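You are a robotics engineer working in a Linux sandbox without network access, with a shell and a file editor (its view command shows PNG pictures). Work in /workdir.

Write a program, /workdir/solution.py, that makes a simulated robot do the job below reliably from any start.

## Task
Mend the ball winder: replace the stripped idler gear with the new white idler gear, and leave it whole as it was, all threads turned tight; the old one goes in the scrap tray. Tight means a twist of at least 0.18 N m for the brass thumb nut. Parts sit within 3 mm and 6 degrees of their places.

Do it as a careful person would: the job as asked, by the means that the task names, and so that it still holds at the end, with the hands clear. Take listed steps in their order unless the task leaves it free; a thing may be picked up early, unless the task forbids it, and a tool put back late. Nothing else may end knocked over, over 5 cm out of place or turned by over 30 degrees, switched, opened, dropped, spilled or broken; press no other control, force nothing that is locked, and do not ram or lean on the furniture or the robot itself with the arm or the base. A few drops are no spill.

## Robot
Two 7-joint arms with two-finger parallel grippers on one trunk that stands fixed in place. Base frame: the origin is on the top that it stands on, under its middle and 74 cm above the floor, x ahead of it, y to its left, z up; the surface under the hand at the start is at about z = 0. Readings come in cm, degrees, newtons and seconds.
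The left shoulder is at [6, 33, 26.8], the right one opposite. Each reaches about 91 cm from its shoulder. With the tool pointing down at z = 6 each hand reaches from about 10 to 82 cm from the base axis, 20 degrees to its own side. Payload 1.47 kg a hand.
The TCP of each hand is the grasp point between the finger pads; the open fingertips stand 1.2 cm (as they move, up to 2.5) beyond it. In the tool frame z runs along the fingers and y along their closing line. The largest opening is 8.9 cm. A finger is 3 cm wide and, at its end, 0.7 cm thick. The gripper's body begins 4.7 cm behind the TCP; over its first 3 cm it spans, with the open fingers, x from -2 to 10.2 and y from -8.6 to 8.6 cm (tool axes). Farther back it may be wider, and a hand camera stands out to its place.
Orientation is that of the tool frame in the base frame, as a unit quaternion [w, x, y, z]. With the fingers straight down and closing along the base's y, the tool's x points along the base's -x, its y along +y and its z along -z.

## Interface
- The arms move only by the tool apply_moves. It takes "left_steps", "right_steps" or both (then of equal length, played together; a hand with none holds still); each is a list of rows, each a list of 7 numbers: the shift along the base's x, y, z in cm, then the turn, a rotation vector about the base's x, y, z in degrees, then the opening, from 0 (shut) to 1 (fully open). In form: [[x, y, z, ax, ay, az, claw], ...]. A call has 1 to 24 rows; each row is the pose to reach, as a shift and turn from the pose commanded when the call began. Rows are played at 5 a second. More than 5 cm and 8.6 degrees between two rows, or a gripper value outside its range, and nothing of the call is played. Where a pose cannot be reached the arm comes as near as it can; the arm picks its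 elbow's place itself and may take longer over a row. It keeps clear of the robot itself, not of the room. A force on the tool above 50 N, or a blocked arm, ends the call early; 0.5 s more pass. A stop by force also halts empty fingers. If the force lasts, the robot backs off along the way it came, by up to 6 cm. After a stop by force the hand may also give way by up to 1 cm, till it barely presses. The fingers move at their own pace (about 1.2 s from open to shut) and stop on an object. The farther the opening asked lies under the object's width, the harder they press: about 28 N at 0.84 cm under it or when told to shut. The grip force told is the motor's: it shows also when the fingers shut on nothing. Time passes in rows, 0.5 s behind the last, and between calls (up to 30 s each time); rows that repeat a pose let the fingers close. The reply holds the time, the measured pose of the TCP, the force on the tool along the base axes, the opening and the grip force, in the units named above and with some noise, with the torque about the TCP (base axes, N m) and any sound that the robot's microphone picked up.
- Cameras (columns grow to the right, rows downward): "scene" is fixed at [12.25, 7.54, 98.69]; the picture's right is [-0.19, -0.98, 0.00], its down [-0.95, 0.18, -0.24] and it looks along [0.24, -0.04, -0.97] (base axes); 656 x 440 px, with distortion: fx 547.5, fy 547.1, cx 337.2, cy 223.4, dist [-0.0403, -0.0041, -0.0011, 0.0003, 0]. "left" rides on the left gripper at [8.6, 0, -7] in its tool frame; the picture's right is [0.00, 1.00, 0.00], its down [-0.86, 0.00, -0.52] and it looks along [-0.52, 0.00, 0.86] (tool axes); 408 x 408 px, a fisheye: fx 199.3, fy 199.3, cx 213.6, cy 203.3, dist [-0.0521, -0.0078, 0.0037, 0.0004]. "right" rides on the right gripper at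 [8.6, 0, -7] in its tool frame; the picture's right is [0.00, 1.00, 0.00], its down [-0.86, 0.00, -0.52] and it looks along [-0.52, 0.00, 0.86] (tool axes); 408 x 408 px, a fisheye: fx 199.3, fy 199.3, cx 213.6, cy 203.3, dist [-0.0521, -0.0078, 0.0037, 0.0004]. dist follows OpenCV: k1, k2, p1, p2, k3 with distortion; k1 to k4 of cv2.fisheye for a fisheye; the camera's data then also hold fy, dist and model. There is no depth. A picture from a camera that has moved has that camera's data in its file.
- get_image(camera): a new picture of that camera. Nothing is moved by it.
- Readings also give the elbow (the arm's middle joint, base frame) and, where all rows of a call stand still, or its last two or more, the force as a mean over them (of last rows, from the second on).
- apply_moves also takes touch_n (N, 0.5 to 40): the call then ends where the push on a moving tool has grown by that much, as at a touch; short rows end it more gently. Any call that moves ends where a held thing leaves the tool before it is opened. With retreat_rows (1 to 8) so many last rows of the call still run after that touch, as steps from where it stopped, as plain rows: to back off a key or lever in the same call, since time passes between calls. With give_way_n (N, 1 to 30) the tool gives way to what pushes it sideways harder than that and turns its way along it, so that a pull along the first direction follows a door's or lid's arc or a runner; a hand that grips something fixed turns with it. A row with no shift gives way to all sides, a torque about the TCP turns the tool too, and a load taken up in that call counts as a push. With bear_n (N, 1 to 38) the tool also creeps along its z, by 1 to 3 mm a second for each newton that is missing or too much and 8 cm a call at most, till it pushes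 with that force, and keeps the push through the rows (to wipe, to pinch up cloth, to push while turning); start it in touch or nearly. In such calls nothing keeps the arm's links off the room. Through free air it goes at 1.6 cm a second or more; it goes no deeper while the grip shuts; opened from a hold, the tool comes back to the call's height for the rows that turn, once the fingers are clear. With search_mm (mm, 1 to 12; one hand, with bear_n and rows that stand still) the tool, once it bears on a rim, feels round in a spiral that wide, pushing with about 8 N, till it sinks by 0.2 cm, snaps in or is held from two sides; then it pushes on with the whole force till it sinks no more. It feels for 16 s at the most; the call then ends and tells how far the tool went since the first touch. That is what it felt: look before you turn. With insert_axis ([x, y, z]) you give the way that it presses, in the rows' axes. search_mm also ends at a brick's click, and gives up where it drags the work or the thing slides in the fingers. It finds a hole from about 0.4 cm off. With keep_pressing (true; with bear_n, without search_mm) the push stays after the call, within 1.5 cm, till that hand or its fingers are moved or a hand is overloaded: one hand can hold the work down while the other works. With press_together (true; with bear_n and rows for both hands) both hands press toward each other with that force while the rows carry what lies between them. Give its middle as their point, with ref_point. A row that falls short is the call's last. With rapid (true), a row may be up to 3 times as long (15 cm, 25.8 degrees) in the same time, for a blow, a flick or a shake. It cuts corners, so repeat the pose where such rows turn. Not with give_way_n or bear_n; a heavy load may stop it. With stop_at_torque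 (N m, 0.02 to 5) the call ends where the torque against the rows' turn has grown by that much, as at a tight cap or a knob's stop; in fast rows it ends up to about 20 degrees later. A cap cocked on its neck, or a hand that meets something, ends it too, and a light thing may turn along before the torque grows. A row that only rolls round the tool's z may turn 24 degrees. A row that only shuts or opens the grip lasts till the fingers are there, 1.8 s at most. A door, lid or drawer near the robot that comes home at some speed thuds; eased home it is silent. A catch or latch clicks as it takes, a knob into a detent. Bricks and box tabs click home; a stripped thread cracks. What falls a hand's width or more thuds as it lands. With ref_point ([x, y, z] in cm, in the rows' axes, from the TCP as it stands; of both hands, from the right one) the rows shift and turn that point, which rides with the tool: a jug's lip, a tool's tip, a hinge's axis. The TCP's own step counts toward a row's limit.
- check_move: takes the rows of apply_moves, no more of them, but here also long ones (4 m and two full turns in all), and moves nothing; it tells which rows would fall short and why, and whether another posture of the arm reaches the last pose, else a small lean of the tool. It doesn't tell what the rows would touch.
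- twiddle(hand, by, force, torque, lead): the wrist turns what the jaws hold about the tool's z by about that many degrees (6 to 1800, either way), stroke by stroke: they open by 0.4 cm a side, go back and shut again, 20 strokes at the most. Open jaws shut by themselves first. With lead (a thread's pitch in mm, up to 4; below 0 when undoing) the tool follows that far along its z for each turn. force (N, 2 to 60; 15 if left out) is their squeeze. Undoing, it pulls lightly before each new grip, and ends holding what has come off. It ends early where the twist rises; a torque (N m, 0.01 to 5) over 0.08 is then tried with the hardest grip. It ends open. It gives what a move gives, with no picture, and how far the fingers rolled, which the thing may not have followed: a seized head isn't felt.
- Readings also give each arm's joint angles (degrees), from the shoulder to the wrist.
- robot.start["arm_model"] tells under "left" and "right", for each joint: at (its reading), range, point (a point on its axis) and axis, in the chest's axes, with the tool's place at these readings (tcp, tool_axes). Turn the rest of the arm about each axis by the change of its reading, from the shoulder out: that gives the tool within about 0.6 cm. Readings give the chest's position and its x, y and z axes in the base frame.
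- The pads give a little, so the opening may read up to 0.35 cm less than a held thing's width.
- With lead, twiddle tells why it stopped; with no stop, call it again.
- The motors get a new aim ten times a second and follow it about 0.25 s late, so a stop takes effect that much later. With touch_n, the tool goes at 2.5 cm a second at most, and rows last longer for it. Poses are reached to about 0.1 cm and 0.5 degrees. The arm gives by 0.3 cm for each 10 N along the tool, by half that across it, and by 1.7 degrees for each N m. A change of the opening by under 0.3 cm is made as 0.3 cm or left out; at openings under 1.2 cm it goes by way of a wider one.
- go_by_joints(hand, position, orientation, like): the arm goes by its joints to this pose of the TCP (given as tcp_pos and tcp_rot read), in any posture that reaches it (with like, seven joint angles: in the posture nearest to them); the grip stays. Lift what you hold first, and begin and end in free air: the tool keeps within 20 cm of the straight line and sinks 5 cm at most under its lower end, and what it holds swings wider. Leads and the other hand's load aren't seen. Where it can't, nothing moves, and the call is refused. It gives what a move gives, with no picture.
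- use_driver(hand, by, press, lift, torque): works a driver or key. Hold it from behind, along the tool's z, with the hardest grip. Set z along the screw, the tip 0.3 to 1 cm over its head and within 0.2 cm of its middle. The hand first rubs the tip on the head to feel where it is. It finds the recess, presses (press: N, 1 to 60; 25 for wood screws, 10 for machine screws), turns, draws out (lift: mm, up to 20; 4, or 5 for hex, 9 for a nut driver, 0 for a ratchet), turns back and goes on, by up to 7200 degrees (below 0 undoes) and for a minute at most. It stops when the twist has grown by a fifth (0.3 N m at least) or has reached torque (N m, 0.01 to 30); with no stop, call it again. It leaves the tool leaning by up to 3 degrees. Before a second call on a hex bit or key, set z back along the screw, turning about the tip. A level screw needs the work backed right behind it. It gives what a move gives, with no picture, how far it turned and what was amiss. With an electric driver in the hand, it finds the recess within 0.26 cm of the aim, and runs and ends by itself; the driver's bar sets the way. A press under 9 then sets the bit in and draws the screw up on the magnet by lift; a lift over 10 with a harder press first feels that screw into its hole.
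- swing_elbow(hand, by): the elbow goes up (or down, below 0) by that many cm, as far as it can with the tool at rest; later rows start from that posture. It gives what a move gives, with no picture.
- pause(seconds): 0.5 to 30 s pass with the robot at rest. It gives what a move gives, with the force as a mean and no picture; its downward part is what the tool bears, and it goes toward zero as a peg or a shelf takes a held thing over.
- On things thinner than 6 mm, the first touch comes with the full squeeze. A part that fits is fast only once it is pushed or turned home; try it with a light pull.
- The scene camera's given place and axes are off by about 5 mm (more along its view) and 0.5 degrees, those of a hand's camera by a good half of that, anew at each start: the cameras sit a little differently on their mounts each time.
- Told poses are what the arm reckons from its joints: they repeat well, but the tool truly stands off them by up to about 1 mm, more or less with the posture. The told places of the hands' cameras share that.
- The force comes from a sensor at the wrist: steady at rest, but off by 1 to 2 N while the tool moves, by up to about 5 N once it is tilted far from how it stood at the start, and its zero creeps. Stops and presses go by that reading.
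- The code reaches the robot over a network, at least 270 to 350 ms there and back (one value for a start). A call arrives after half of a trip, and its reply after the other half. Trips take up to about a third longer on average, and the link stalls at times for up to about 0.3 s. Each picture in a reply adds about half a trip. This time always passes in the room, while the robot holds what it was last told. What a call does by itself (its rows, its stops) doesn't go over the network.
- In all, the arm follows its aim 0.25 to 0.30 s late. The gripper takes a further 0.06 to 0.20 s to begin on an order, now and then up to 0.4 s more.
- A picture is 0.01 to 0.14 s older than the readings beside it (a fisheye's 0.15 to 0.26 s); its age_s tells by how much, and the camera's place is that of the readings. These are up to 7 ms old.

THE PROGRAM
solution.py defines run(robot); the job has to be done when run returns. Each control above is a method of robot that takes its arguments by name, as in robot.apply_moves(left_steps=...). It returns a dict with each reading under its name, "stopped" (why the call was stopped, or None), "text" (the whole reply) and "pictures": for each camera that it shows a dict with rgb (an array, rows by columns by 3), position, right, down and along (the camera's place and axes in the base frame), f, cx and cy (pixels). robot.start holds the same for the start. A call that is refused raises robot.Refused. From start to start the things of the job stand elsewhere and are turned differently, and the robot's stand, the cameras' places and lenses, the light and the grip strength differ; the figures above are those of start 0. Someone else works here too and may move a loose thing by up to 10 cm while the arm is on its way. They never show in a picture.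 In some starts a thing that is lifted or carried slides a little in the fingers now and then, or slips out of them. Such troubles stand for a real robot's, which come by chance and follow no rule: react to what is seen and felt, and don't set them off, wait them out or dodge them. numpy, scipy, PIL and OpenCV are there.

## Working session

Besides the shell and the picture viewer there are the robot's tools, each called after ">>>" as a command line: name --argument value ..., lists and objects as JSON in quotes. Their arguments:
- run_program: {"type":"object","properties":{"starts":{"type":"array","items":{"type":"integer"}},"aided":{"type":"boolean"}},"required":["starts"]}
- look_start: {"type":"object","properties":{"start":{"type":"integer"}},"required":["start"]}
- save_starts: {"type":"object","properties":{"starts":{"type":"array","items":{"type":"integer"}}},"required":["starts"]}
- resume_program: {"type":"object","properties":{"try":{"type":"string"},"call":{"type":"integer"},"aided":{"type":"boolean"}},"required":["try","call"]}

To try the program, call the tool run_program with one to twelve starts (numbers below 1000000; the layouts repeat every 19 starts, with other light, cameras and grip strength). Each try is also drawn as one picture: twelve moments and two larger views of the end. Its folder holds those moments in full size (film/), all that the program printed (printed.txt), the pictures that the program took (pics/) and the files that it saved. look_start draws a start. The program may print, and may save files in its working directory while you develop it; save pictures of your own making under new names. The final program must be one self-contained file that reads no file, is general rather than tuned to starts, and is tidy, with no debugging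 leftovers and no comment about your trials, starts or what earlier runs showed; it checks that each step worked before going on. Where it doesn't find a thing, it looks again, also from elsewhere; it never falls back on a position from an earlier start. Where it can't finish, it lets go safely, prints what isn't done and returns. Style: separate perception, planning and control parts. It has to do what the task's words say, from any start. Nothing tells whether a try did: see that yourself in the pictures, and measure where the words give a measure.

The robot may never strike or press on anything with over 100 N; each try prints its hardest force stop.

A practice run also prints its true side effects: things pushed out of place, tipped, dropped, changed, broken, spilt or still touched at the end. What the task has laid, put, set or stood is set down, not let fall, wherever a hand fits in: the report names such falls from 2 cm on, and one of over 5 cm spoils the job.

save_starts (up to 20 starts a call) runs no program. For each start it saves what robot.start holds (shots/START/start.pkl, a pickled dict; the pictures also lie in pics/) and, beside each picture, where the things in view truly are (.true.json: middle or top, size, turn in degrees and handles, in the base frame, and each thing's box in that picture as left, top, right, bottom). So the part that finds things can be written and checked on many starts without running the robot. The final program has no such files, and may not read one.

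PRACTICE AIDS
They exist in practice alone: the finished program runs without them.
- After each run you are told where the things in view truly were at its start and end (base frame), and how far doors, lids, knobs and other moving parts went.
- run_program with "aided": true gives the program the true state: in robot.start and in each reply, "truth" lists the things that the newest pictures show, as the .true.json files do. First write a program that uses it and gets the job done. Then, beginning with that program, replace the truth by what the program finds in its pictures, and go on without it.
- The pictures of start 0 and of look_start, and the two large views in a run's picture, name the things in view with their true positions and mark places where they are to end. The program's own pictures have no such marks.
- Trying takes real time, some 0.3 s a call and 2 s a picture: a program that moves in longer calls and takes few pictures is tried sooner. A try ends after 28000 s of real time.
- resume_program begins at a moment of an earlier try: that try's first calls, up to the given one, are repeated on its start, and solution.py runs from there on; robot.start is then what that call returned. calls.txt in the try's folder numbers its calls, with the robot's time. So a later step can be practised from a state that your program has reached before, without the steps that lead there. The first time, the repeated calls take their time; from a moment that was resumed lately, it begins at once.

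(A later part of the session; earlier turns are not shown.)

```bash
cd /workdir && cat src/15_parts.py src/20_view.py src/25_fit.py; cat dev/wrap.py dev/lib.py dev/margins.py dev/build.sh dev/e_slip.py
```

```text
BOARD_TOP = 0.9
FULL_OPENING = 8.87

# Each shape has its origin in the middle of its foot. The base's x runs towards the crank.
STUD_X, SPINDLE_X, PIN_X = 10.2, 4.2, -1.0
BASE = (
    Block(-11.9, 11.9, -4.73, 4.73, 0.35, 1.58, colour="blue"),
    Round(1.74, 2.63, 3.44, x=SPINDLE_X), Round(1.74, 2.63, 1.47, x=-SPINDLE_X),
    Round(1.58, 3.64, 0.26, x=PIN_X),
    *(solid for side in (-1, 1) for solid in (
        Round(1.58, 3.92, 1.0, x=side * STUD_X, colour="blue"), Round(3.92, 5.72, 0.23, x=side * STUD_X),
        Round(2.63, 4.72, 0.89, x=side * SPINDLE_X), Round(4.72, 6.04, 0.35, x=side * SPINDLE_X))),
)
BOARD = (Block(-45, 45, -18, 18, -0.2, 0, opaque=False),)
TRAY = (Block(-6, 6, -4.5, 4.5, 1.8, 1.97, colour="grey", opaque=False),)
TRAY_FLOOR = 0.4
TRAY_WALLS = (Block(-6, 6, -4.5, 4.5, 0, TRAY_FLOOR), *(Block(x, x + 0.5, -4.5, 4.5, 0, 2) for x in (-6, 5.5)),
              *(Block(-6, 6, y, y + 0.5, 0, 2) for y in (-4.5, 4)))
NUT = (Round(0, 0.47, 0.78, bore=0.35, colour="brass"), Round(0.47, 1.55, 1.27, bore=0.35, colour="brass"))
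COVER = (Block(-11.8, 11.8, -2.7, 2.7, 1.0, 1.55, colour="glass", opaque=False,
               holes=((-STUD_X, 0, 0.37), (-SPINDLE_X, 0, 1.0), (SPINDLE_X, 0, 1.0), (STUD_X, 0, 0.37))),)
CRANK = (Round(0, 2.32, 1.58, colour="red"), Block(-4.37, -1.4, -0.7, 0.7, 1.82, 2.32, colour="red"),
         Round(2.32, 3.8, 0.45, 0.85, x=-3.68, rims=(0,)), Round(3.8, 4.85, 0.85, 0.5, x=-3.68, rims=(1,)))
CONE = (Round(0, 1.85, 1.04), Round(1.85, 2.0, 2.92, colour="cream"),
        Round(2.0, 8.4, 1.88, 1.57, rims=(0,), colour="cream"), Round(8.4, 8.7, 1.57, 1.31, rims=(1,)))


def gear_solids(colour):
    return Round(0, 0.95, 1.8, bore=0.39, colour=colour), Round(0.95, 2.05, 0.89, bore=0.39, colour=colour)


def fingertip(opening):
    """How far the fingertips stand beyond the TCP."""
    return float(np.interp(opening, [2.6, 3.5, 4.5, 5.5, 7.0, FULL_OPENING], [2.5, 2.45, 2.38, 2.2, 1.87, 1.2]))


def hand_solids(opening):
    """The fingers and the palm in the tool frame."""
    tip, inner = fingertip(opening), opening / 2
    solids = [Block(-2.3, 2.3, -6, 6, -12, -4.7)]
    for thickness, z0, z1 in ((0.8, -1.8, 0), (1.6, -3.6, -1.5), (3.0, -6, -3.4), (5.0, -8, -5.6)):
        for side in (-1, 1):
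            y0, y1 = sorted((side * inner, side * (inner + thickness)))
            solids.append(Block(-1.5, 1.5, y0, y1, tip + z0, tip + z1))
    return tuple(solids)


@dataclass(eq=False)
class Thing:
    """Something on the board. It looks the same after a turn by period, which is 0 if it is round."""
    name: str
    solids: tuple
    period: float
    pose: Pose = None
    lost: bool = False

    @property
    def body(self):
        return Body(self.solids, self.pose)

    @property
    def shape(self):
        return Body(self.solids, Pose())

    @property
    def bulk(self):
        """What the hand can run into."""
        return Body(TRAY_WALLS if self.solids is TRAY else self.solids, self.pose)

    @property
    def colour(self):
        return next(solid.colour for solid in self.solids if solid.colour)

    @property
    def yaw_spread(self):
        return 30 / np.abs(self.shape.cloud()[:, 0]).max() if self.period else 0.0


@dataclass(eq=False)
class Part(Thing):
    """A part of the winder that the hand moves."""
    seat: Pose = None     # its place in the frame of the base
    hold: float = 0.0     # height of the TCP over its foot in the plain grip from above
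    width: float = 0.0    # what the jaws close on
    band: tuple = ()      # between which heights over its foot the jaws can take it
    steady: float = 0.0   # the tilt from which it falls back onto its foot
    perch: float = 0.0    # how far over its seat it rests before it is pushed or turned home
    entry: float = 1.8    # how far over its seat it is clear of the pins
    seated: bool = True

    @property
    def gap(self):
        """The opening with which the fingers come and go."""
        return self.width + 1.6

    @property
    def waist(self):
        return sum(self.band) / 2


def winder_parts():
    """The cone, the crank, both nuts, the cover, the stripped gear and the white one."""
    gear = dict(period=0, seat=Pose([PIN_X, 0, 1.7]), hold=2.65, width=3.45, band=(0.2, 0.8), steady=45, entry=2.5)
    nut = dict(solids=NUT, period=0, hold=2.75, width=2.5, band=(0.7, 1.3), steady=20, perch=0.54)
    return [
        Part("cone", CONE, 0, seat=Pose([-SPINDLE_X, 0, 4.8]), hold=7.3, width=3.45, band=(4.9, 5.9), steady=5,
             perch=0.12),
        Part("crank", CRANK, 360, seat=Pose([SPINDLE_X, 0, 4.8]), hold=2.9, width=3.2, band=(0.6, 1.9), steady=15,
             perch=0.12),
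        Part("nut by the crank", seat=Pose([STUD_X, 0, 4.5]), **nut),
        Part("nut by the cone", seat=Pose([-STUD_X, 0, 4.5]), **nut),
        Part("cover", COVER, 180, seat=Pose([0, 0, 2.9]), hold=2.45, width=5.4, band=(0.3, 1.3), steady=40,
             entry=2.7),
        Part("stripped gear", gear_solids("brass"), **gear),
        Part("white gear", gear_solids("white"), seated=False, **gear),
    ]


# ----------------------------------------------------------------------------
# Perception: pictures and edge fitting
# ----------------------------------------------------------------------------

EDGE_STRENGTH = 10.0
MOUNT_SPREAD = np.array([0.3, 0.3, 0.4, 0.4, 0.4, 0.4])


class View:
    """One picture of a hand camera, with the hand that hides part of it."""

    def __init__(self, picture, hand, mount):
        self.told = Pose(picture["position"], np.c_[picture["right"], picture["down"], picture["along"]])
        self.mount = mount
        self.hand = hand
        self.focal = np.array([picture["f"], picture["fy"]])
        self.centre = np.array([picture["cx"], picture["cy"]])
        self.distortion = np.array(picture["dist"], float)
        self.image = cv2.GaussianBlur(picture["rgb"].astype(np.float32), (0, 0), 0.7)
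        self.board_colour = np.array([105.0, 85.0, 60.0])
        light = cv2.GaussianBlur(self.image.mean(axis=2), (0, 0), 8)
        self.relief = self.image * (130 / (30 + light))[..., None]
        down, across = np.gradient(self.relief, axis=(0, 1))
        self.structure = np.stack([across * across, 2 * across * down, down * down], axis=-1).sum(axis=2)

    @property
    def camera(self):
        return self.told @ self.mount

    def project(self, points, camera=None):
        local = (camera or self.camera).inverse()(points)
        off = np.maximum(np.hypot(local[..., 0], local[..., 1]), 1e-9)
        angle = np.arctan2(off, local[..., 2])
        bent = angle * (1 + sum(k * angle ** (2 * i + 2) for i, k in enumerate(self.distortion)))
        bent = np.where(angle < 1.3, bent, angle)
        return self.centre + self.focal * local[..., :2] * (bent / off)[..., None]

    def frames(self, pixels):
        """Which pixels lie well inside the round picture."""
        size = np.array(self.image.shape[1::-1])
        return ((np.linalg.norm(pixels - self.centre, axis=-1) < 0.475 * size[0])
                & np.all((pixels > 5) & (pixels < size - 6), axis=-1))

    def sees(self, points, bodies):
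        """Which points lie in the picture with none of the bodies, nor the hand, in front."""
        seen = self.frames(self.project(points))
        eye = self.camera.p
        for body in [*bodies, self.hand]:
            local, local_eye = body.pose.inverse()(points), body.pose.inverse()(eye)
            margin = 0.08 if body is self.hand else -0.02
            for solid in body.solids:
                if solid.opaque:
                    seen[seen] = ~hides(solid, local[seen], local_eye, margin)
        return seen

    def mask(self, bodies, margin=2):
        """A picture that is 1 where the bodies stand."""
        mask = np.zeros(self.image.shape[:2], np.float32)
        for body in bodies:
            for solid in body.solids:
                pixels = np.clip(self.project(body.pose(solid.corners())), -999, 999)
                cv2.fillConvexPoly(mask, cv2.convexHull(np.round(pixels).astype(np.int32)), 1)
        return cv2.dilate(mask, np.ones((2 * margin + 1,) * 2)) if margin else mask

    def outline(self, bodies, others, spacing=0.25):
        """The edge points of the bodies that are in sight, and their tangents."""
        parts = [body.edges(self.camera.p, spacing) for body in bodies]
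        points, tangents = (np.concatenate(column) for column in zip(*parts))
        seen = self.sees(points, [*bodies, *others])
        return points[seen], tangents[seen]

    def normals(self, points, tangents):
        along = unit(self.project(points + 0.02 * tangents) - self.project(points))
        return np.stack([-along[..., 1], along[..., 0]], axis=-1)

    def edge_response(self, pixels, normals):
        """From 0 to 1: how clearly the picture changes across each normal."""
        x, y = normals.T
        energy = np.sum(sample(self.structure, pixels) * np.c_[x * x, x * y, y * y], axis=-1)
        strength = np.sqrt(np.maximum(energy, 0))
        return strength / (strength + EDGE_STRENGTH)

    def find_edges(self, pixels, normals, reach):
        """The offset and the strength of the likeliest edge along each normal."""
        offsets = np.arange(-reach - 1, reach + 1.01, 0.5)
        along = normals[:, None, ::-1] * (1, -1)
        spots = pixels[:, None] + offsets[:, None] * normals[:, None]
        profile = sum(sample(self.relief, spots + k * along) for k in (-1, 0, 1)) / 3
        slope = np.linalg.norm(profile[:, 2:] - profile[:, :-2], axis=-1)
        offsets = offsets[1:-1]
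        left, middle, right = slope[:, :-2], slope[:, 1:-1], slope[:, 2:]
        peaks = middle * (middle >= left) * (middle > right)
        best = np.argmax(peaks * np.exp(-(offsets[1:-1] / reach) ** 2), axis=1)
        left, middle, right, peak = (a[np.arange(len(best)), best] for a in (left, middle, right, peaks))
        fine = 0.25 * (left - right) / np.minimum(left - 2 * middle + right, -1e-6)
        return offsets[1:-1][best] + np.clip(fine, -0.25, 0.25), peak


def sample(image, pixels):
    flat = pixels.reshape(-1, 2)
    planes = image.reshape(*image.shape[:2], -1)
    values = [map_coordinates(planes[..., k], flat.T[::-1], order=1, mode="nearest") for k in range(planes.shape[2])]
    return np.stack(values, axis=-1).reshape(pixels.shape[:-1] + image.shape[2:])


def hides(solid, points, eye, margin):
    """Whether the solid stands between each point and the eye."""
    low, high = solid.box()
    ray = eye - points
    ray = np.where(np.abs(ray) < 1e-9, 1e-9, ray)
    a, b = (low - margin - points) / ray, (high + margin - points) / ray
    enter = np.maximum(np.minimum(a, b).max(axis=1), 0.004)
    leave = np.minimum(np.maximum(a, b).min(axis=1), 1)
    hidden = enter < leave
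    steps = enter[hidden, None] + (leave - enter)[hidden, None] * np.linspace(0.02, 0.98, 16)
    hidden[hidden] = solid.holds(points[hidden, None] + steps[..., None] * ray[hidden, None], margin).any(axis=1)
    return hidden


def fit_edges(bodies, views, others, spread, axes=None, mount_spread=None, reaches=(3, 2, 1.5, 1.5)):
    """Moves the bodies as one so that their edges fall on those of the pictures.

    spread tells how far the first body may be off: three shifts and three turns, in the
    given axes. With mount_spread the place of the camera on its mount is fitted too.
    Returns the pose of the first body.
    """
    axes = np.eye(3) if axes is None else axes
    start, first_mount = bodies[0].pose, views[0].mount
    spread = np.r_[spread, np.zeros(6) if mount_spread is None else mount_spread]
    free = np.flatnonzero(spread)

    def unpack(state):
        return start.nudged(np.r_[axes @ state[:3], axes @ state[3:6]]), first_mount @ Pose().nudged(state[6:])

    state = np.zeros(12)
    for reach in reaches:
        pose = unpack(state)[0]
        moved = moved_together(bodies, pose)
        rows, misses, weights = [], [], []
        for view in views:
            points, tangents = view.outline(moved, others)
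            pixels, normals = view.project(points), view.normals(points, tangents)
            offsets, strengths = view.find_edges(pixels, normals, reach)
            columns = []
            for index in free:
                varied, varied_mount = unpack(state + 1e-3 * np.eye(12)[index])
                shifted = view.project((varied @ pose.inverse())(points), view.told @ varied_mount)
                columns.append(np.sum((shifted - pixels) * normals, axis=1) / 1e-3)
            rows.append(np.stack(columns, axis=1))
            misses.append(offsets)
            weights.append(strengths ** 2 / (strengths ** 2 + EDGE_STRENGTH ** 2))
        state[free] += robust_step(np.concatenate(rows), np.concatenate(misses), np.concatenate(weights),
                                   state[free], spread[free], reach / 3)
        for view in views:
            view.mount = unpack(state)[1]
    return unpack(state)[0]


def robust_step(rows, misses, weights, state, spread, scale):
    """A least-squares step that plays down stray edges and keeps near the prior."""
    step = np.zeros(len(state))
    for width in scale * np.array([4, 2, 1, 1, 1]):
        trust = weights / (1 + ((misses - rows @ step) / width) ** 2) ** 2
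        step = np.linalg.solve((rows.T * trust) @ rows + np.diag(spread ** -2.0),
                               rows.T @ (trust * misses) - state / spread ** 2)
    return step


def align(bodies, views, others, steps, axes=None, doubt=0.001):
    """Tries the steps (shifts and turns in the given axes) and returns the pose whose edges suit best.

    doubt is the share of its score that a pose loses for each cm, or each 10 degrees, of its step.
    """
    axes = np.eye(3) if axes is None else axes
    start = bodies[0].pose
    steps = np.array(list(itertools.product(*steps)), float)
    shifts = steps[:, :3] @ axes.T
    turns = rotation(steps[:, 3:] @ axes.T)
    score = np.zeros(len(steps))
    for view in views:
        points, tangents = view.outline(bodies, others)
        every = 1 + len(points) // 250
        points, tangents = points[::every], tangents[::every]
        moved = start.p + shifts[:, None] + (points - start.p) @ turns.transpose(0, 2, 1)
        score += view.edge_response(view.project(moved), view.normals(points, tangents)).sum(axis=1)
    best = np.argmax(score * (1 - doubt * np.linalg.norm(steps * (1, 1, 1, 0.1, 0.1, 0.1), axis=1)))
    return Pose(start.p + shifts[best], turns[best] @ start.R)


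def moved_together(bodies, pose):
    motion = pose @ bodies[0].pose.inverse()
    return [bodies[0].at(pose), *(body.at(motion @ body.pose) for body in bodies[1:])]


def edge_match(bodies, views, others):
    """The share of the edges in sight that the pictures show, and how many are in sight."""
    hits = []
    for view in views:
        points, tangents = view.outline(bodies, others)
        offsets, strengths = view.find_edges(view.project(points), view.normals(points, tangents), 2.5)
        hits.extend(ramp(np.abs(offsets), 1.5, 0.8) * ramp(strengths, 3, 7))
    return (float(np.mean(hits)) if hits else 0.0), len(hits)


def calibrate(bodies, views, others):
    """Finds the camera's true place on its mount and the pose of the bodies from several sides."""
    points = bodies[0].pose.inverse()(np.concatenate([body.cloud()[::40] for body in bodies]))
    seen = []
    for view in views:
        pose = align(bodies, [view], others, [span(1.4, 0.2), span(1.4, 0.2), [0], [0], [0], span(4, 2)])
        pose = align(moved_together(bodies, pose), [view], others,
                     [span(0.3, 0.1), span(0.3, 0.1), span(0.9, 0.3), [0], [0], span(1, 0.5)])
        pose = fit_edges(moved_together(bodies, pose), [view], others, [0.5, 0.5, 0.5, 0.7, 0.7, 1])
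        seen.append(view.project(pose(points)))

    def unpack(state):
        return pose.nudged(np.r_[state[:2], BOARD_TOP - pose.p[2], 0, 0, 0]).upright(state[2]), Pose().nudged(state[3:])

    def misses(state):
        placed, mount = unpack(state)
        return np.concatenate([(view.project(placed(points), view.told @ mount) - pixels).ravel()
                               for view, pixels in zip(views, seen)] + [state[3:] / MOUNT_SPREAD])

    placed, mount = unpack(least_squares(misses, np.zeros(9)).x)
    for view in views:
        view.mount = mount
    return fit_edges(moved_together(bodies, placed), views, others, [0.3, 0.3, 0, 0, 0, 1], mount_spread=MOUNT_SPREAD)




# ---- development wrapper ----
import pickle, time as _time
np.set_printoptions(suppress=True, precision=2, linewidth=250)
LOG = open('log.txt', 'w')
_print = print
def log(*a): _print(*a, file=LOG, flush=True)
_said = []
def print(t, *a):
    if t not in _said: _said.append(t); _print(t, *a)
class Proxy:
    def __init__(s, robot):
        s._r = robot; s.start = robot.start; s.Refused = robot.Refused; s.n = 0; s.last = robot.start; s.truth = None; s.job = None
    def __getattr__(s, name):
        def call(**kw):
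            r = getattr(s._r, name)(**kw); s.n += 1
            if name == 'get_image':
                d = dict(r); d['read'] = {k: v for k, v in s.last.items() if k != 'pictures'}
                if s.job:
                    sc = s.job.scene; h = next(h for h in s.job.hands if h.arm.side == kw['camera']); m = h.mount or Pose(); d['mount'] = (m.p, m.R)
                    d['belief'] = {t.name: (t.pose.p, t.pose.R, getattr(t, 'seated', None)) for t in (sc.board, *sc.things()) if t.pose is not None}
                    d['lost'] = [t.name for t in sc.things() if t.lost]; d['held'] = h.held and h.held.name
                pickle.dump(d, open(f'p{s.n:04d}.pkl', 'wb')); s.truth = r.get('truth'); log(f'#{s.n} picture')
                return r
            if 'clock' not in r: log(f'#{s.n} {name}', r['text'][:200].replace('\n', ' | ')); return r
            s.last = r; side = kw.get('hand') or ('left' if 'left_steps' in kw else 'right')
            P = Pose(R=Rotation.from_quat(np.roll(r[side+'_tcp_rot'], -1)).as_matrix())
            keys = ('clock','left_','right_','chest','left joints','right joints','stops so far')
            extra = ' | '.join(l[:170] for l in r['text'].split('\n') if not l.startswith(keys))
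            rows = kw.get(side+'_steps'); o = {k: v for k, v in kw.items() if 'steps' not in k}
            log(f"#{s.n} {side[0]} t={r['clock']:.0f} {len(rows) if rows else name} {np.array(rows[-1]) if rows else ''} {o or ''} p={np.array(r[side+'_tcp_pos'])} f={wrap(P.facing):.1f} tl={180-P.tilt:.1f} F={np.array(r[side+'_force'])} T={r[side+'_wrist_torque'][2]:.2f} o={r[side+'_opening']} j7={r[side+'_joint angles'][6]:.0f} {extra}")
            return r
        return call
NAMES = {'cone':'winding cone','crank':'winder crank','cover':'gear cover','stripped gear':'stripped idler gear','white gear':'white idler gear','winder':'ball winder base','scrap tray':'scrap tray'}
def vs_truth(thing, pose=None):
    pose = pose or thing.pose
    if not PROXY.truth or pose is None: return ''
    T = [t for t in PROXY.truth if t['name'] == NAMES.get(thing.name, 'brass thumb nut') and 'centre' in t]
    if not T: return 'no truth'
    mid = {'cone':[0,0,4.35],'crank':[-1.4,0,2.4],'cover':[0,0,.8],'winder':[0,0,3.05],'scrap tray':[0,0,1]}.get(thing.name, [0,0,1.05 if 'gear' in thing.name else .8])
    c = pose(mid); t = min(T, key=lambda t: norm(c-t['centre']))
    dy = wrap(pose.yaw - t['yaw'] - (90 if thing.name == 'crank' else 0), min(thing.period, 180)) if thing.period else 0
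    return f"err={c-t['centre']} dyaw={dy:.1f} tilt={pose.tilt:.1f}/{t.get('tilt')}"
LAST = {'e': (0, 0), 'c': 0}
def trace(cls, name, thing=None):
    fn = getattr(cls, name)
    def wrapped(self, *a, **k):
        t0 = _time.process_time(); r = fn(self, *a, **k); th = thing(self, *a); pose = r if isinstance(r, Pose) else th.pose
        what = f'moved {r.p-th.pose.p} {rotation_vector(r.R@th.pose.R.T)}' if isinstance(r, Pose) else r
        log(f"   {name} {th.name} -> {what} {pose.p if pose else None} {vs_truth(th, pose)} e={LAST['e'][0]:.2f}/{LAST['e'][1]} cpu={_time.process_time()-t0:.1f}" + (f" dz={LAST['fit'].p[2]-pose.p[2]:.2f}" if name == 'sits_home' else '')); return r
    setattr(cls, name, wrapped)
for _n in ('confirm', 'search', 'pose_in_hand', 'sits_home', 'locate', 'patches'): trace(Scene, _n, lambda s, t, *a: t)
for _n in ('follow_winder', 'survey', 'find_winder'): trace(Scene, _n, lambda s, *a: s.base)
_em, _cm, _fe, _settle = edge_match, colour_match, fit_edges, Scene.settle
def edge_match(*a): LAST['e'] = _em(*a); return LAST['e']
def colour_match(*a): LAST['c'] = _cm(*a); return LAST['c']
def fit_edges(*a, **k): LAST['fit'] = _fe(*a, **k); return LAST['fit']
def settle(self, thing, pose, views, *a, **k):
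    r = _settle(self, thing, pose, views, *a, **k); log(f"      settle {thing.name} {r[0].p} e={LAST['e'][0]:.2f}/{LAST['e'][1]} c={LAST['c']:.2f} s={r[1]:.2f} moved={norm(r[0].p-pose.p):.2f}"); return r
Scene.settle = settle
def announce(cls, name):
    fn = getattr(cls, name)
    def wrapped(self, *a, **k):
        log(f"  > {name} {self.arm.side} {[getattr(x, 'name', '') for x in a]}"); return fn(self, *a, **k)
    setattr(cls, name, wrapped)
for _n in ('survey', 'find_fallen', 'reach_aslant', 'park', 'drag'): announce(Hand, _n)
_attempt = Repair.attempt
def attempt(self, name, action, *things):
    def act(*a):
        log(f'== {name}')
        try: return action(*a)
        except (Setback, self.robot.Refused) as e: log(f'!! SETBACK {e}'); raise
    return _attempt(self, name, act, *things)
Repair.attempt = attempt
def run(robot):
    global PROXY
    PROXY = Proxy(robot); job = Repair(PROXY); PROXY.job = job
    job.run(); print('time', PROXY.last['clock'], 'calls', PROXY.n)
import pickle, glob, json, sys, time, os
from PIL import Image
for _f in sorted(glob.glob('/workdir/src/*.py')): exec(compile(open(_f).read(), _f, 'exec'))
np.set_printoptions(suppress=True, precision=2, linewidth=200)
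def tool_of(pic):
    cam = Pose(pic['position'], np.c_[pic['right'], pic['down'], pic['along']])
    a = math.radians(31.2)
    return cam @ Pose([8.6,0,-7], np.c_[[0,1,0],[-math.cos(a),0,-math.sin(a)],[-math.sin(a),0,math.cos(a)]]).inverse()
def loadview(f, mount=None):
    r = pickle.load(open(f,'rb')); side, pic = list(r['pictures'].items())[0]
    o = r['read'][side+'_opening'] if 'read' in r else 8.87
    v = View(pic, Body(hand_solids(o), tool_of(pic)), mount or Pose()); v.rgb = pic['rgb']; v.truth = r.get('truth'); v.opening = o
    return v
SOL = lambda: {'ball winder base': (BASE, 0, 180), 'scrap tray': (TRAY, 0, 0), 'brass thumb nut': (NUT, 0, 0), 'gear cover': (COVER, 0, 180), 'winder crank': (CRANK, 1.4, 90),
       'winding cone': (CONE, 0, 0), 'white idler gear': (gear_solids('white'), 0, 0), 'stripped idler gear': (gear_solids('brass'), 0, 0)}
def true_bodies(truth):
    out = {}
    for t in truth:
        if t['name'] in SOL() and 'centre' in t:
            s, off, dy = SOL()[t['name']]; R = about_z(t['yaw']+dy)
            name = t['name'] + ('2' if t['name'] in out else '')
            out[name] = Body(s, Pose(at_height(t['centre'], t['foot_top_z'][0]) + R[:,0]*off, R))
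    return out
def overlay(v, bodies, others=(), scale=4, crop=True, spacing=0.15, pad=12):
    im = cv2.resize(v.rgb, None, fx=scale, fy=scale, interpolation=cv2.INTER_CUBIC)
    im = (255*(im/255.)**0.75).astype(np.uint8)
    P,T = v.outline(list(bodies), list(others), spacing); U = v.project(P)
    for u in U: cv2.circle(im, tuple(int(round(x)) for x in (u+.5)*scale-.5), 1 if scale>2 else 0, (0,255,0), -1)
    if crop and len(U):
        a = np.maximum((U.min(0)-pad)*scale,0).astype(int); b = ((U.max(0)+pad)*scale).astype(int); im = im[a[1]:b[1], a[0]:b[0]]
    return im
def tile(ims, out='/workdir/tmp/a.png', width=1600):
    x=y=h=0; pos=[]
    for i in ims:
        if x+i.shape[1]>width and x: x=0; y+=h; h=0
        pos.append((x,y)); x+=i.shape[1]+3; h=max(h,i.shape[0]+3)
    W=Image.new('RGB',(max(p[0]+i.shape[1] for p,i in zip(pos,ims)),y+h))
    for p,i in zip(pos,ims): W.paste(Image.fromarray(i),p)
    W.save(out)
import re,glob,sys,collections,numpy as np
D=collections.defaultdict(list)
for run in sorted(glob.glob(f'/workdir/runs/{sys.argv[1]}_*')):
    step=''; last=None; s=run.split('start')[-1]
    for l in open(run+'/log.txt'):
        if l.startswith('=='): step=l[3:].strip()
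        if m:=re.match(r' +settle (.*?) \[.* e=(\S+)/(\d+) c=(\S+) s=(\S+)',l): last=(float(m[2]),int(m[3]),float(m[4]))
        if m:=re.match(r'   confirm (.*?) -> (\w+)',l):
            need=np.interp(last[2],[0,.35],[.72 if last[1]>35 else 1,.6]); D['confirm '+m[1][:8]].append((round(last[0]-need,2),s,last,step[:3]))
        if m:=re.match(r'   (follow_winder|sits_home|survey) (.*?) -> (\w+).* e=(\S+)/(\d+)',l):
            D[m[1]+' '+(m[2][:8] if m[1]!='follow_winder' else step[:3]+step[-6:])].append((float(m[4]),s,int(m[5])))
        if m:=re.match(r'   sits_home (.*?) ->.*dz=(\S+)',l): D['dz '+m[1][:8]].append((-abs(float(m[2])),s))
for k in sorted(D):
    v=sorted(D[k]); print(k,len(v),'med',v[len(v)//2][0],*[str(x).replace("'",'').replace('np.float64','') for x in v[:3]])
#!/bin/bash
cd /workdir
if [ "$1" = final ]; then cat src/*.py > solution.py; else cat src/*.py dev/wrap.py "$@" > solution.py; fi
python3 -m py_compile solution.py && wc -l solution.py

# deliberate drops, to practise the recovery
def slip_steps(self):
    scene = self.scene
    rng = np.random.default_rng(int(abs(self.robot.start['right_tcp_pos'][0]) * 1000 + abs(self.robot.start['left_tcp_pos'][1]) * 10) + SEED)
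    done = set()
    def drop(part, k):
        if (part.name, k) not in done:
            hand = self.hand_for(scene.base.pose.p); arm = hand.arm
            self.take(part, hand); done.add((part.name, k))
            seat = scene.seat_of(part)
            if not scene.on_pins(part): far = part.pose.p
            else: far = (next(hand.planner.parkings(part, hand.grip, hand.grasp, part.pose.p, hand.planner)) @ hand.grip).p
            spot = seat.p + rng.uniform(0.25, 0.9) * (far - seat.p)
            tilt = rng.uniform(0, 6) if (part is scene.cover or rng.random() < 0.3) else rng.uniform(15, 40)
            R = downward(hand.planner.bearing(spot) + rng.uniform(-90, 90) if not part.period else arm.pose.facing, tilt)
            hand.travel(Pose(at_height(spot, seat.p[2] + part.entry + part.hold + rng.uniform(0, 1)), R))
            log('  DROP', part.name, part.pose.p, tilt)
            arm.set_opening(FULL_OPENING); hand.held = None; part.lost = True; part.pose = part.pose.level_with(BOARD_TOP)
        self.take_off(part)
    steps = _steps(self)[:4]
    for part, n in zip((scene.cone, scene.crank, *scene.nuts, scene.cover, scene.old_gear, scene.new_gear), COUNTS):
        steps += [(f'drop {part.name} {k}', drop, part, k) for k in range(n)] if n else [('off', self.take_off, part)]
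    return steps
_steps = Repair.steps; Repair.steps = slip_steps
def slip_run(self):
    for step in self.steps():
        if not self.attempt(*step): print('FAILED', step[0]); log('!! FAILED', step[0]); return
Repair.run = slip_run
SEED = 0; COUNTS = (1, 1, 2, 2, 1, 1, 1)
```

```bash
cd /workdir && grep -E "^(==|!!|  |#[0-9]+ picture)" runs/022_start37/log.txt | grep -v settle | cut -c1-175 | awk '/fitting the cover/{f=1} f' | head -60; python3 dev/margins.py 022; cat src/30_find.py src/32_fallen.py src/10_shapes.py
```

```text
== fitting the cover
#263 picture
   confirm cover -> True [42.17 18.98  0.9 ]  e=0.81/370 cpu=0.2
#266 picture
   confirm cover -> True [42.15 19.02  0.9 ]  e=0.75/370 cpu=0.2
#269 picture
   confirm cover -> True [42.1 19.   0.9]  e=0.74/354 cpu=0.2
#274 picture
   pose_in_hand cover -> moved [-0.01  0.02 -0.02] [ 0.21  0.   -0.14] [30.18  7.03  6.93]  e=0.75/354 cpu=0.2
   follow_winder winder -> False [30.2   6.98  0.9 ]  e=0.36/703 cpu=0.4
!! SETBACK the winder is not where it stood
== fitting the cover
  > survey left []
#277 picture
#279 picture
#281 picture
   survey winder -> False [30.2   6.98  0.9 ]  e=0.49/2299 cpu=0.9
   find_winder winder -> False [30.2   6.98  0.9 ]  e=0.49/2299 cpu=0.1
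!! SETBACK the winder does not look as it should
== fitting the cover
  > survey left []
#283 picture
#285 picture
#287 picture
   survey winder -> True [30.18  7.    0.9 ]  e=0.51/2299 cpu=0.9
   search crank -> False [35.4  25.06  0.9 ]  e=0.46/58 cpu=0.5
   search nut by the cone -> False [32.4  -9.09  0.9 ]  e=0.14/74 cpu=0.0
#289 picture
   pose_in_hand cover -> moved [ 0.01 -0.01  0.07] [ 0.16 -0.    0.15] [30.2   6.92  7.03]  e=0.74/354 cpu=0.1
   follow_winder winder -> False [30.18  7.    0.9 ]  e=0.39/702 cpu=0.3
!! SETBACK the winder is not where it stood
== fitting the cover
  > survey left []
#292 picture
#294 picture
#296 picture
   survey winder -> True [30.19  7.    0.9 ]  e=0.51/2301 cpu=0.9
   search crank -> False [35.4  25.06  0.9 ]  e=0.41/132 cpu=0.7
#300 picture
   pose_in_hand cover -> moved [ 0.01 -0.02 -0.01] [-0.19  0.   -0.02] [30.24  6.92  6.91]  e=0.74/354 cpu=0.2
   follow_winder winder -> False [30.19  7.    0.9 ]  e=0.37/701 cpu=0.3
!! SETBACK the winder is not where it stood
== fitting the cover
  > survey left []
#303 picture
#305 picture
#307 picture
   survey winder -> True [30.18  7.01  0.9 ]  e=0.50/2299 cpu=1.0
   search crank -> False [35.4  25.06  0.9 ]  e=0.41/112 cpu=0.6
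#311 picture
   pose_in_hand cover -> moved [-0.04 -0.04  0.02] [ 0.1  -0.   -0.04] [30.25  6.99  7.03]  e=0.75/354 cpu=0.2
   follow_winder winder -> False [30.18  7.01  0.9 ]  e=0.36/705 cpu=0.4
!! SETBACK the winder is not where it stood
== fitting the cover
  > survey left []
#314 picture
#316 picture
#318 picture
   survey winder -> False [30.18  7.01  0.9 ]  e=0.50/2296 cpu=1.0
   find_winder winder -> False [30.18  7.01  0.9 ]  e=0.50/2296 cpu=0.2
confirm cone 45 med 0.28 ((0.0), 35, (0.68, 179, 0.12), fit) ((0.09), 30, (0.76, 180, 0.16), fit) ((0.1), 38, (0.7, 164, 0.53), fit)
confirm cover 53 med 0.15 ((-0.04), 38, (0.68, 356, 0.01), fit) ((-0.02), 38, (0.66, 370, 0.11), fit) ((-0.01), 38, (0.65, 370, 0.18), fit)
confirm crank 47 med 0.15 ((-0.02), 38, (0.58, 120, 0.88), fit) ((0.01), 32, (0.61, 115, 0.87), fit) ((0.03), 30, (0.63, 114, 0.91), fit)
confirm nut by t 90 med 0.32 ((0.2), 35, (0.8, 74, 0.9), fit) ((0.2), 35, (0.8, 74, 0.91), fit) ((0.21), 29, (0.81, 75, 0.84), tak)
confirm scrap tr 35 med 0.26 ((0.09), 35, (0.76, 116, 0.14), scr) ((0.09), 37, (0.74, 133, 0.19), scr) ((0.1), 38, (0.74, 118, 0.22), scr)
confirm stripped 23 med 0.24 ((0.12), 35, (0.72, 137, 0.81), scr) ((0.13), 36, (0.73, 137, 0.79), scr) ((0.16), 38, (0.76, 136, 0.8), scr)
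confirm white ge 37 med 0.17 ((0.01), 37, (0.61, 104, 0.48), fit) ((0.01), 37, (0.61, 129, 0.78), fit) ((0.04), 34, (0.64, 111, 0.78), fit)
dz cone 11 med -0.04 (-0.1, 32) (-0.08, 39) (-0.07, 28)
dz cover 11 med -0.03 (-0.17, 29) (-0.09, 34) (-0.07, 31)
dz crank 11 med -0.02 (-0.09, 32) (-0.06, 31) (-0.05, 34)
dz nut by t 22 med -0.04 (-0.16, 35) (-0.12, 38) (-0.12, 39)
dz white ge 12 med -0.07 (-0.17, 35) (-0.12, 30) (-0.11, 31)
follow_winder fit cover 41 med 0.53 (0.35, 37, 699) (0.35, 37, 704) (0.36, 37, 703)
follow_winder fit crank 66 med 0.68 (0.6, 30, 649) (0.6, 38, 981) (0.62, 32, 987)
follow_winder fite cone 66 med 0.7 (0.58, 35, 694) (0.58, 35, 747) (0.58, 38, 729)
follow_winder fite gear 36 med 0.79 (0.69, 35, 412) (0.7, 32, 561) (0.71, 38, 416)
follow_winder scrd gear 24 med 0.77 (0.7, 35, 529) (0.72, 37, 533) (0.72, 38, 505)
follow_winder tak cover 24 med 0.61 (0.49, 35, 1000) (0.51, 37, 1001) (0.51, 38, 995)
follow_winder tak crank 48 med 0.68 (0.55, 37, 673) (0.61, 35, 670) (0.61, 37, 844)
follow_winder take cone 48 med 0.74 (0.58, 37, 836) (0.58, 37, 1001) (0.59, 32, 668)
sits_home cone 11 med 0.92 (0.86, 32, 203) (0.88, 38, 205) (0.9, 33, 204)
sits_home cover 11 med 0.75 (0.67, 29, 355) (0.68, 31, 346) (0.69, 35, 342)
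sits_home crank 11 med 0.76 (0.75, 31, 130) (0.75, 32, 136) (0.75, 33, 130)
sits_home nut by t 22 med 0.95 (0.87, 35, 75) (0.9, 32, 75) (0.91, 28, 75)
sits_home white ge 12 med 0.78 (0.64, 37, 121) (0.68, 35, 118) (0.71, 32, 126)
survey winder 24 med 0.72 (0.49, 37, 2299) (0.5, 37, 2296) (0.5, 37, 2296)
# ----------------------------------------------------------------------------
# Perception: finding things by their colour
# ----------------------------------------------------------------------------

PALE = {"white", "cream", "glass", "grey"}


def ramp(value, zero, one):
    return np.clip((value - zero) / (one - zero), 0, 1)


def likeness(view, points, colour):
    return shade(sample(view.image, view.project(points)), view.board_colour, colour)


def shade(rgb, board_colour, colour):
    """From 0 to 1: how well the pixels show the colour, judged against the brown board."""
    ratio = np.log(rgb + 8) - np.log(board_colour + 8)
    red, yellow, light = ratio[..., 0] - ratio[..., 1], ratio[..., 1] - ratio[..., 2], ratio.mean(axis=-1)
    if colour == "blue":
        return ramp(red, -0.18, -0.3) * ramp(yellow, -0.15, -0.3)
    if colour == "red":
        return ramp(red, 0.2, 0.4) * ramp(yellow, 0.6, 0.35)
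    if colour == "brass":
        return ramp(yellow + 0.6 * light, 0.2, 0.45) * ramp(yellow, 0.15, 0.35) * ramp(red, 0.4, 0.25)
    return ramp(red, -0.03, -0.09) * ramp(red, -0.4, -0.28)


def coloured(body, colour):
    return Body(tuple(solid for solid in body.solids if solid.colour == colour), body.pose)


def colour_match(bodies, views, others):
    """How well the coloured solids of the bodies show in their colours."""
    shares = []
    for body in bodies:
        hiding = [*others, *(other for other in bodies if other is not body)]
        for colour in sorted({solid.colour for solid in body.solids} - {""}):
            points = coloured(body, colour).cloud()
            points = points[::1 + len(points) // 200]
            values = np.concatenate([likeness(view, points[view.sees(points, hiding)], colour) for view in views])
            if len(values):
                shares.append(values.mean())
    return float(np.mean(shares)) if shares else 0.0


def proposals(thing, pose, yaws, views, others, radius, allowed, cell=1 / 3, count=5):
    """Poses round the given one where a patch of the thing's colour and outline stands out."""
    body, colour = thing.shape.at(pose), thing.colour
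    cloud = coloured(body, colour).cloud() - body.pose.p
    half = round((np.hypot(*cloud[:, :2].T).max() + 1.5) / cell)
    ticks = span(round(radius / cell) + half, 1) * cell
    x, y = np.meshgrid(ticks, ticks, indexing="ij")
    level = np.percentile(cloud[:, 2], 25 if np.ptp(cloud[:, 2]) > 6 else 60)
    points = body.pose.p + np.c_[x.ravel(), y.ravel(), np.full(x.size, level)]
    total, weight = np.full(x.size, 0.0015), np.full(x.size, 0.01)
    for view in views:
        seen = view.sees(points, others)
        total[seen] += likeness(view, points[seen], colour)
        weight += seen
    top_view = (total / weight).reshape(x.shape).astype(np.float32)
    responses = np.stack([cv2.filter2D(top_view, -1, footprint(cloud @ about_z(yaw).T, half, cell)) for yaw in yaws])
    responses[:, np.hypot(x, y) > radius] = -1
    responses[:, ~allowed(points).reshape(x.shape)] = -1
    found = []
    while len(found) < count and responses.max() > 0.12:
        turn, i, j = np.unravel_index(np.argmax(responses), responses.shape)
        found.append(Pose(body.pose.p + (ticks[i], ticks[j], 0), about_z(yaws[turn]) @ body.pose.R))
        alike = np.abs(wrap(np.array(yaws) - yaws[turn])) < 50
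        responses[alike[:, None, None] & (np.hypot(x - ticks[i], y - ticks[j]) < 0.5 * half * cell)] = -1
    return found


def footprint(cloud, half, cell):
    """A filter that weighs the inside of an outline against a band round it."""
    inside = np.zeros((2 * half + 1, 2 * half + 1), np.uint8)
    inside[tuple(np.round(cloud[:, :2] / cell).astype(int).T + half)] = 1
    inside = cv2.morphologyEx(inside, cv2.MORPH_CLOSE, np.ones((3, 3), np.uint8))
    band = cv2.dilate(inside, np.ones((3, 3), np.uint8), iterations=3) - inside
    return (inside / inside.sum() - 0.7 * band / band.sum()).astype(np.float32)


# ----------------------------------------------------------------------------
# Perception: things that have fallen and may lie any way up
# ----------------------------------------------------------------------------

class ColourVolume:
    """How much each spot round a centre shows a colour that no other thing accounts for."""

    def __init__(self, colour, views, others, centre, radius, cell):
        self.colour, self.cell = colour, cell
        self.corner = at_height(centre, 0) - (radius, radius, 0)
        shape = (round(2 * radius / cell), round(2 * radius / cell), round(11 / cell))
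        points = self.corner + cell * np.indices(shape).reshape(3, -1).T
        alike = [Body((solid,), body.pose) for body in others for solid in body.solids
                 if solid.colour == colour or {solid.colour, colour} <= PALE]
        total, weight = np.zeros(len(points)), np.zeros(len(points))
        self.pictures = []
        for view in views:
            telling = 1 - view.mask([*alike, view.hand])
            shown = shade(view.image, view.board_colour, colour)
            self.pictures.append((view, (telling * (shown - 0.4)).astype(np.float32)))
            pixels = view.project(points)
            seen = view.sees(points, others) * sample(telling, pixels)
            total += seen * sample(shown, pixels)
            weight += seen
        self.values = ((total + 0.1) / (weight + 0.5)).reshape(shape)

    def overlap(self, body):
        """How much more colour than lack of it lies within the body's outline."""
        return sum(float(np.vdot(view.mask([body], 0), picture)) for view, picture in self.pictures[-3:])

    def at(self, points):
        return map_coordinates(self.values, np.moveaxis(points - self.corner, -1, 0) / self.cell, order=1)

    def peaks(self, size):
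        """The middles of the patches of about that size, with how clearly each stands out."""
        blur = size / 4 / self.cell
        response = gaussian_filter(self.values, blur) - 0.7 * gaussian_filter(self.values, (3 * blur, 3 * blur, blur))
        tops = np.argwhere((response == maximum_filter(response, round(6 * blur))) & (response > 0.18))
        inside = (tops[:, :2] > 0).all(axis=1) & (tops + 1 < response.shape).all(axis=1)
        return [(self.corner + self.cell * top, response[tuple(top)]) for top in tops[inside]]


def attitudes(thing):
    """Rotations spread over the ways in which the thing may have come to lie."""
    if thing.solids is COVER:
        return [thing.pose.upright(turn).R @ rotation([0, pitch, 0]) @ rotation([roll, 0, 0])
                for turn in span(40, 8) for pitch in span(10, 10) for roll in span(90, 30)]
    found = []
    for tilt in range(0, 181, 30):
        count = max(1, round(12 * math.sin(math.radians(tilt))))
        found += [about_z(360 * k / count) @ rotation([0, tilt, 0]) @ about_z(spin)
                  for k in range(count) for spin in range(0, thing.period or 1, 24)]
    return found


def drift_into(volume, body, centre, starts):
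    """Lets the body wander from each attitude into the colour near a centre, once turning and once not."""
    random = np.random.default_rng(0)
    cloud = body.cloud()
    middle = cloud.mean(axis=0)
    cloud = cloud[random.permutation(len(cloud))[:120]] - middle
    lever = np.linalg.norm(cloud, axis=1).max()
    turns, agility = np.concatenate([starts, starts]), np.repeat([0, 15 / lever], len(starts))[:, None]
    places, scores = np.tile(centre, (len(turns), 1)), np.full(len(turns), -1.0)
    for step in np.geomspace(0.2 * lever, 0.02 * lever, 70):
        new_places = places + random.normal(0, step, places.shape)
        new_turns = rotation(random.normal(0, step, places.shape) * agility) @ turns
        new_scores = volume.at(new_places[:, None] + cloud @ new_turns.transpose(0, 2, 1)).mean(axis=1)
        better = new_scores > scores
        places[better], turns[better], scores[better] = new_places[better], new_turns[better], new_scores[better]
    return [Pose(place - turn @ middle, turn) for place, turn in zip(places, turns)]


def likely_poses(thing, volume, centre, count=40):
    """The poses near a centre, each unlike the others, in which the thing's outline covers its colour best."""
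    body = coloured(thing.shape, thing.colour)
    poses = drift_into(volume, body, centre, attitudes(thing))
    axes, alike = [0, 2] if thing.period else [2], 0.9 / np.ptp(body.cloud(), axis=0).max()
    chosen = []
    for pose in sorted(poses, key=lambda pose: -volume.overlap(body.at(pose))):
        if len(chosen) < count and all(np.abs(pose.R - other.R)[:, axes].max() > alike for other in chosen):
            chosen.append(pose)
    return chosen


def fit_fallen(part, poses, views, others, floor):
    """Fits the part's edges from each of the poses and gives the pose that the pictures bear out best."""
    def refined(pose, reaches):
        spread = [0.5, 0.5, 0.5, 15, 15, 15 if part.period else 0]
        return fit_edges([part.shape.at(pose)], views, others, spread, pose.R, reaches=reaches)

    def worth(pose):
        body = part.shape.at(pose)
        share, count = edge_match([body], views, others)
        corners = body.corners()
        sunk = np.max(floor(corners) - corners[:, 2])
        return (share - 0.4) * count * (0.3 + colour_match([body], views, others)) * ramp(sunk, 0.8, 0.2)

    best = sorted((refined(pose, (6, 4, 3)) for pose in poses), key=worth)[-6:]
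    if not part.period:
        best += [pose @ Pose([0, 0, 2 * part.waist], rotation([180, 0, 0])) for pose in best[-2:]]
    return max((refined(refined(pose, (4, 3, 2)), (2, 2, 1.5)) for pose in best), key=worth)


# ----------------------------------------------------------------------------
# Shapes of the parts
# ----------------------------------------------------------------------------

@dataclass(frozen=True)
class Round:
    """An upright cylinder or cone stump; rims names the ends (0 and 1) that show an edge."""
    z0: float
    z1: float
    r0: float
    r1: float = 0.0
    x: float = 0.0
    y: float = 0.0
    bore: float = 0.0
    rims: tuple = (0, 1)
    colour: str = ""
    opaque: bool = True

    def radius(self, z):
        return self.r0 + ((self.r1 or self.r0) - self.r0) * (z - self.z0) / (self.z1 - self.z0)

    def holds(self, points, margin):
        z = points[..., 2]
        off = np.hypot(points[..., 0] - self.x, points[..., 1] - self.y)
        return (z > self.z0 - margin) & (z < self.z1 + margin) & (off < self.radius(z) + margin)

    def box(self):
        r = max(self.r0, self.r1)
        return np.array([[self.x - r, self.y - r, self.z0], [self.x + r, self.y + r, self.z1]])

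    @functools.cache
    def corners(self):
        return np.concatenate([circle(self.x, self.y, z, self.radius(z), 0.6)[0] for z in (self.z0, self.z1)])

    def edges(self, eye, spacing):
        """Points and tangents of the rims and of the outline seen from eye."""
        ends = [(self.z0, self.z1)[end] for end in self.rims]
        parts = [circle(self.x, self.y, z, self.radius(z), spacing) for z in ends]
        if self.bore:
            end = self.z1 if eye[2] > self.z0 else self.z0
            parts.append(circle(self.x, self.y, end, self.bore, spacing / 2))
        offset = eye[:2] - (self.x, self.y)
        reach = self.radius(eye[2]) / max(norm(offset), 1e-6)
        if abs(reach) < 1:
            for side in (-1, 1):
                angle = math.atan2(offset[1], offset[0]) + side * math.acos(reach)
                ends = [(self.x + self.radius(z) * math.cos(angle),
                         self.y + self.radius(z) * math.sin(angle), z) for z in (self.z0, self.z1)]
                parts.append(line(*ends, spacing))
        return parts


@dataclass(frozen=True)
class Block:
    """A box along its own axes; holes are (x, y, radius) through it."""
    x0: float
    x1: float
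    y0: float
    y1: float
    z0: float
    z1: float
    holes: tuple = ()
    colour: str = ""
    opaque: bool = True

    def holds(self, points, margin):
        low, high = self.box()
        return np.all((points > low - margin) & (points < high + margin), axis=-1)

    def box(self):
        return np.array([[self.x0, self.y0, self.z0], [self.x1, self.y1, self.z1]])

    @functools.cache
    def corners(self):
        low, high = self.box()
        return np.array(list(itertools.product(np.linspace(low[0], high[0], 7), *self.box().T[1:])))

    def edges(self, eye, spacing):
        corners = [(self.x0, self.y0), (self.x1, self.y0), (self.x1, self.y1), (self.x0, self.y1)]
        parts = []
        for a, b in zip(corners, corners[1:] + corners[:1]):
            parts += [line((*a, z), (*b, z), 2 * spacing) for z in (self.z0, self.z1)]
        top = self.z1 if eye[2] > self.z0 else self.z0
        return parts + [circle(x, y, top, r, spacing / 2) for x, y, r in self.holes]


def circle(x, y, z, radius, spacing):
    count = max(10, round(2 * math.pi * radius / spacing))
    angles = np.arange(count) * 2 * math.pi / count
    cos, sin, zero = np.cos(angles), np.sin(angles), np.zeros(count)
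    return np.c_[x + radius * cos, y + radius * sin, z + zero], np.c_[-sin, cos, zero]


def line(a, b, spacing):
    a, b = np.array(a, float), np.array(b, float)
    count = max(1, round(norm(b - a) / spacing))
    along = (np.arange(count)[:, None] + 0.5) / count
    return a + along * (b - a), np.tile(unit(b - a), (count, 1))


@functools.lru_cache(maxsize=256)
def fill(solid, spacing):
    """Points all through a solid."""
    axes = [np.linspace(low, high, 2 + int((high - low) / spacing)) for low, high in solid.box().T]
    points = np.stack(np.meshgrid(*axes), axis=-1).reshape(-1, 3)
    return points[solid.holds(points, 0.12)]


@dataclass(frozen=True, eq=False)
class Body:
    """Solids at a pose."""
    solids: tuple
    pose: Pose

    def holds(self, points, margin):
        local = self.pose.inverse()(points)
        return np.any([solid.holds(local, margin) for solid in self.solids], axis=0)

    def edges(self, eye, spacing):
        local = self.pose.inverse()(eye)
        parts = [part for solid in self.solids for part in solid.edges(local, spacing)]
        points, tangents = (np.concatenate(column) for column in zip(*parts))
        return self.pose(points), tangents @ self.pose.R.T

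    def cloud(self, spacing=0.4):
        return self.pose(np.concatenate([fill(solid, spacing) for solid in self.solids]))

    def corners(self):
        return self.pose(np.concatenate([solid.corners() for solid in self.solids]))

    def at(self, pose):
        return Body(self.solids, pose)
```

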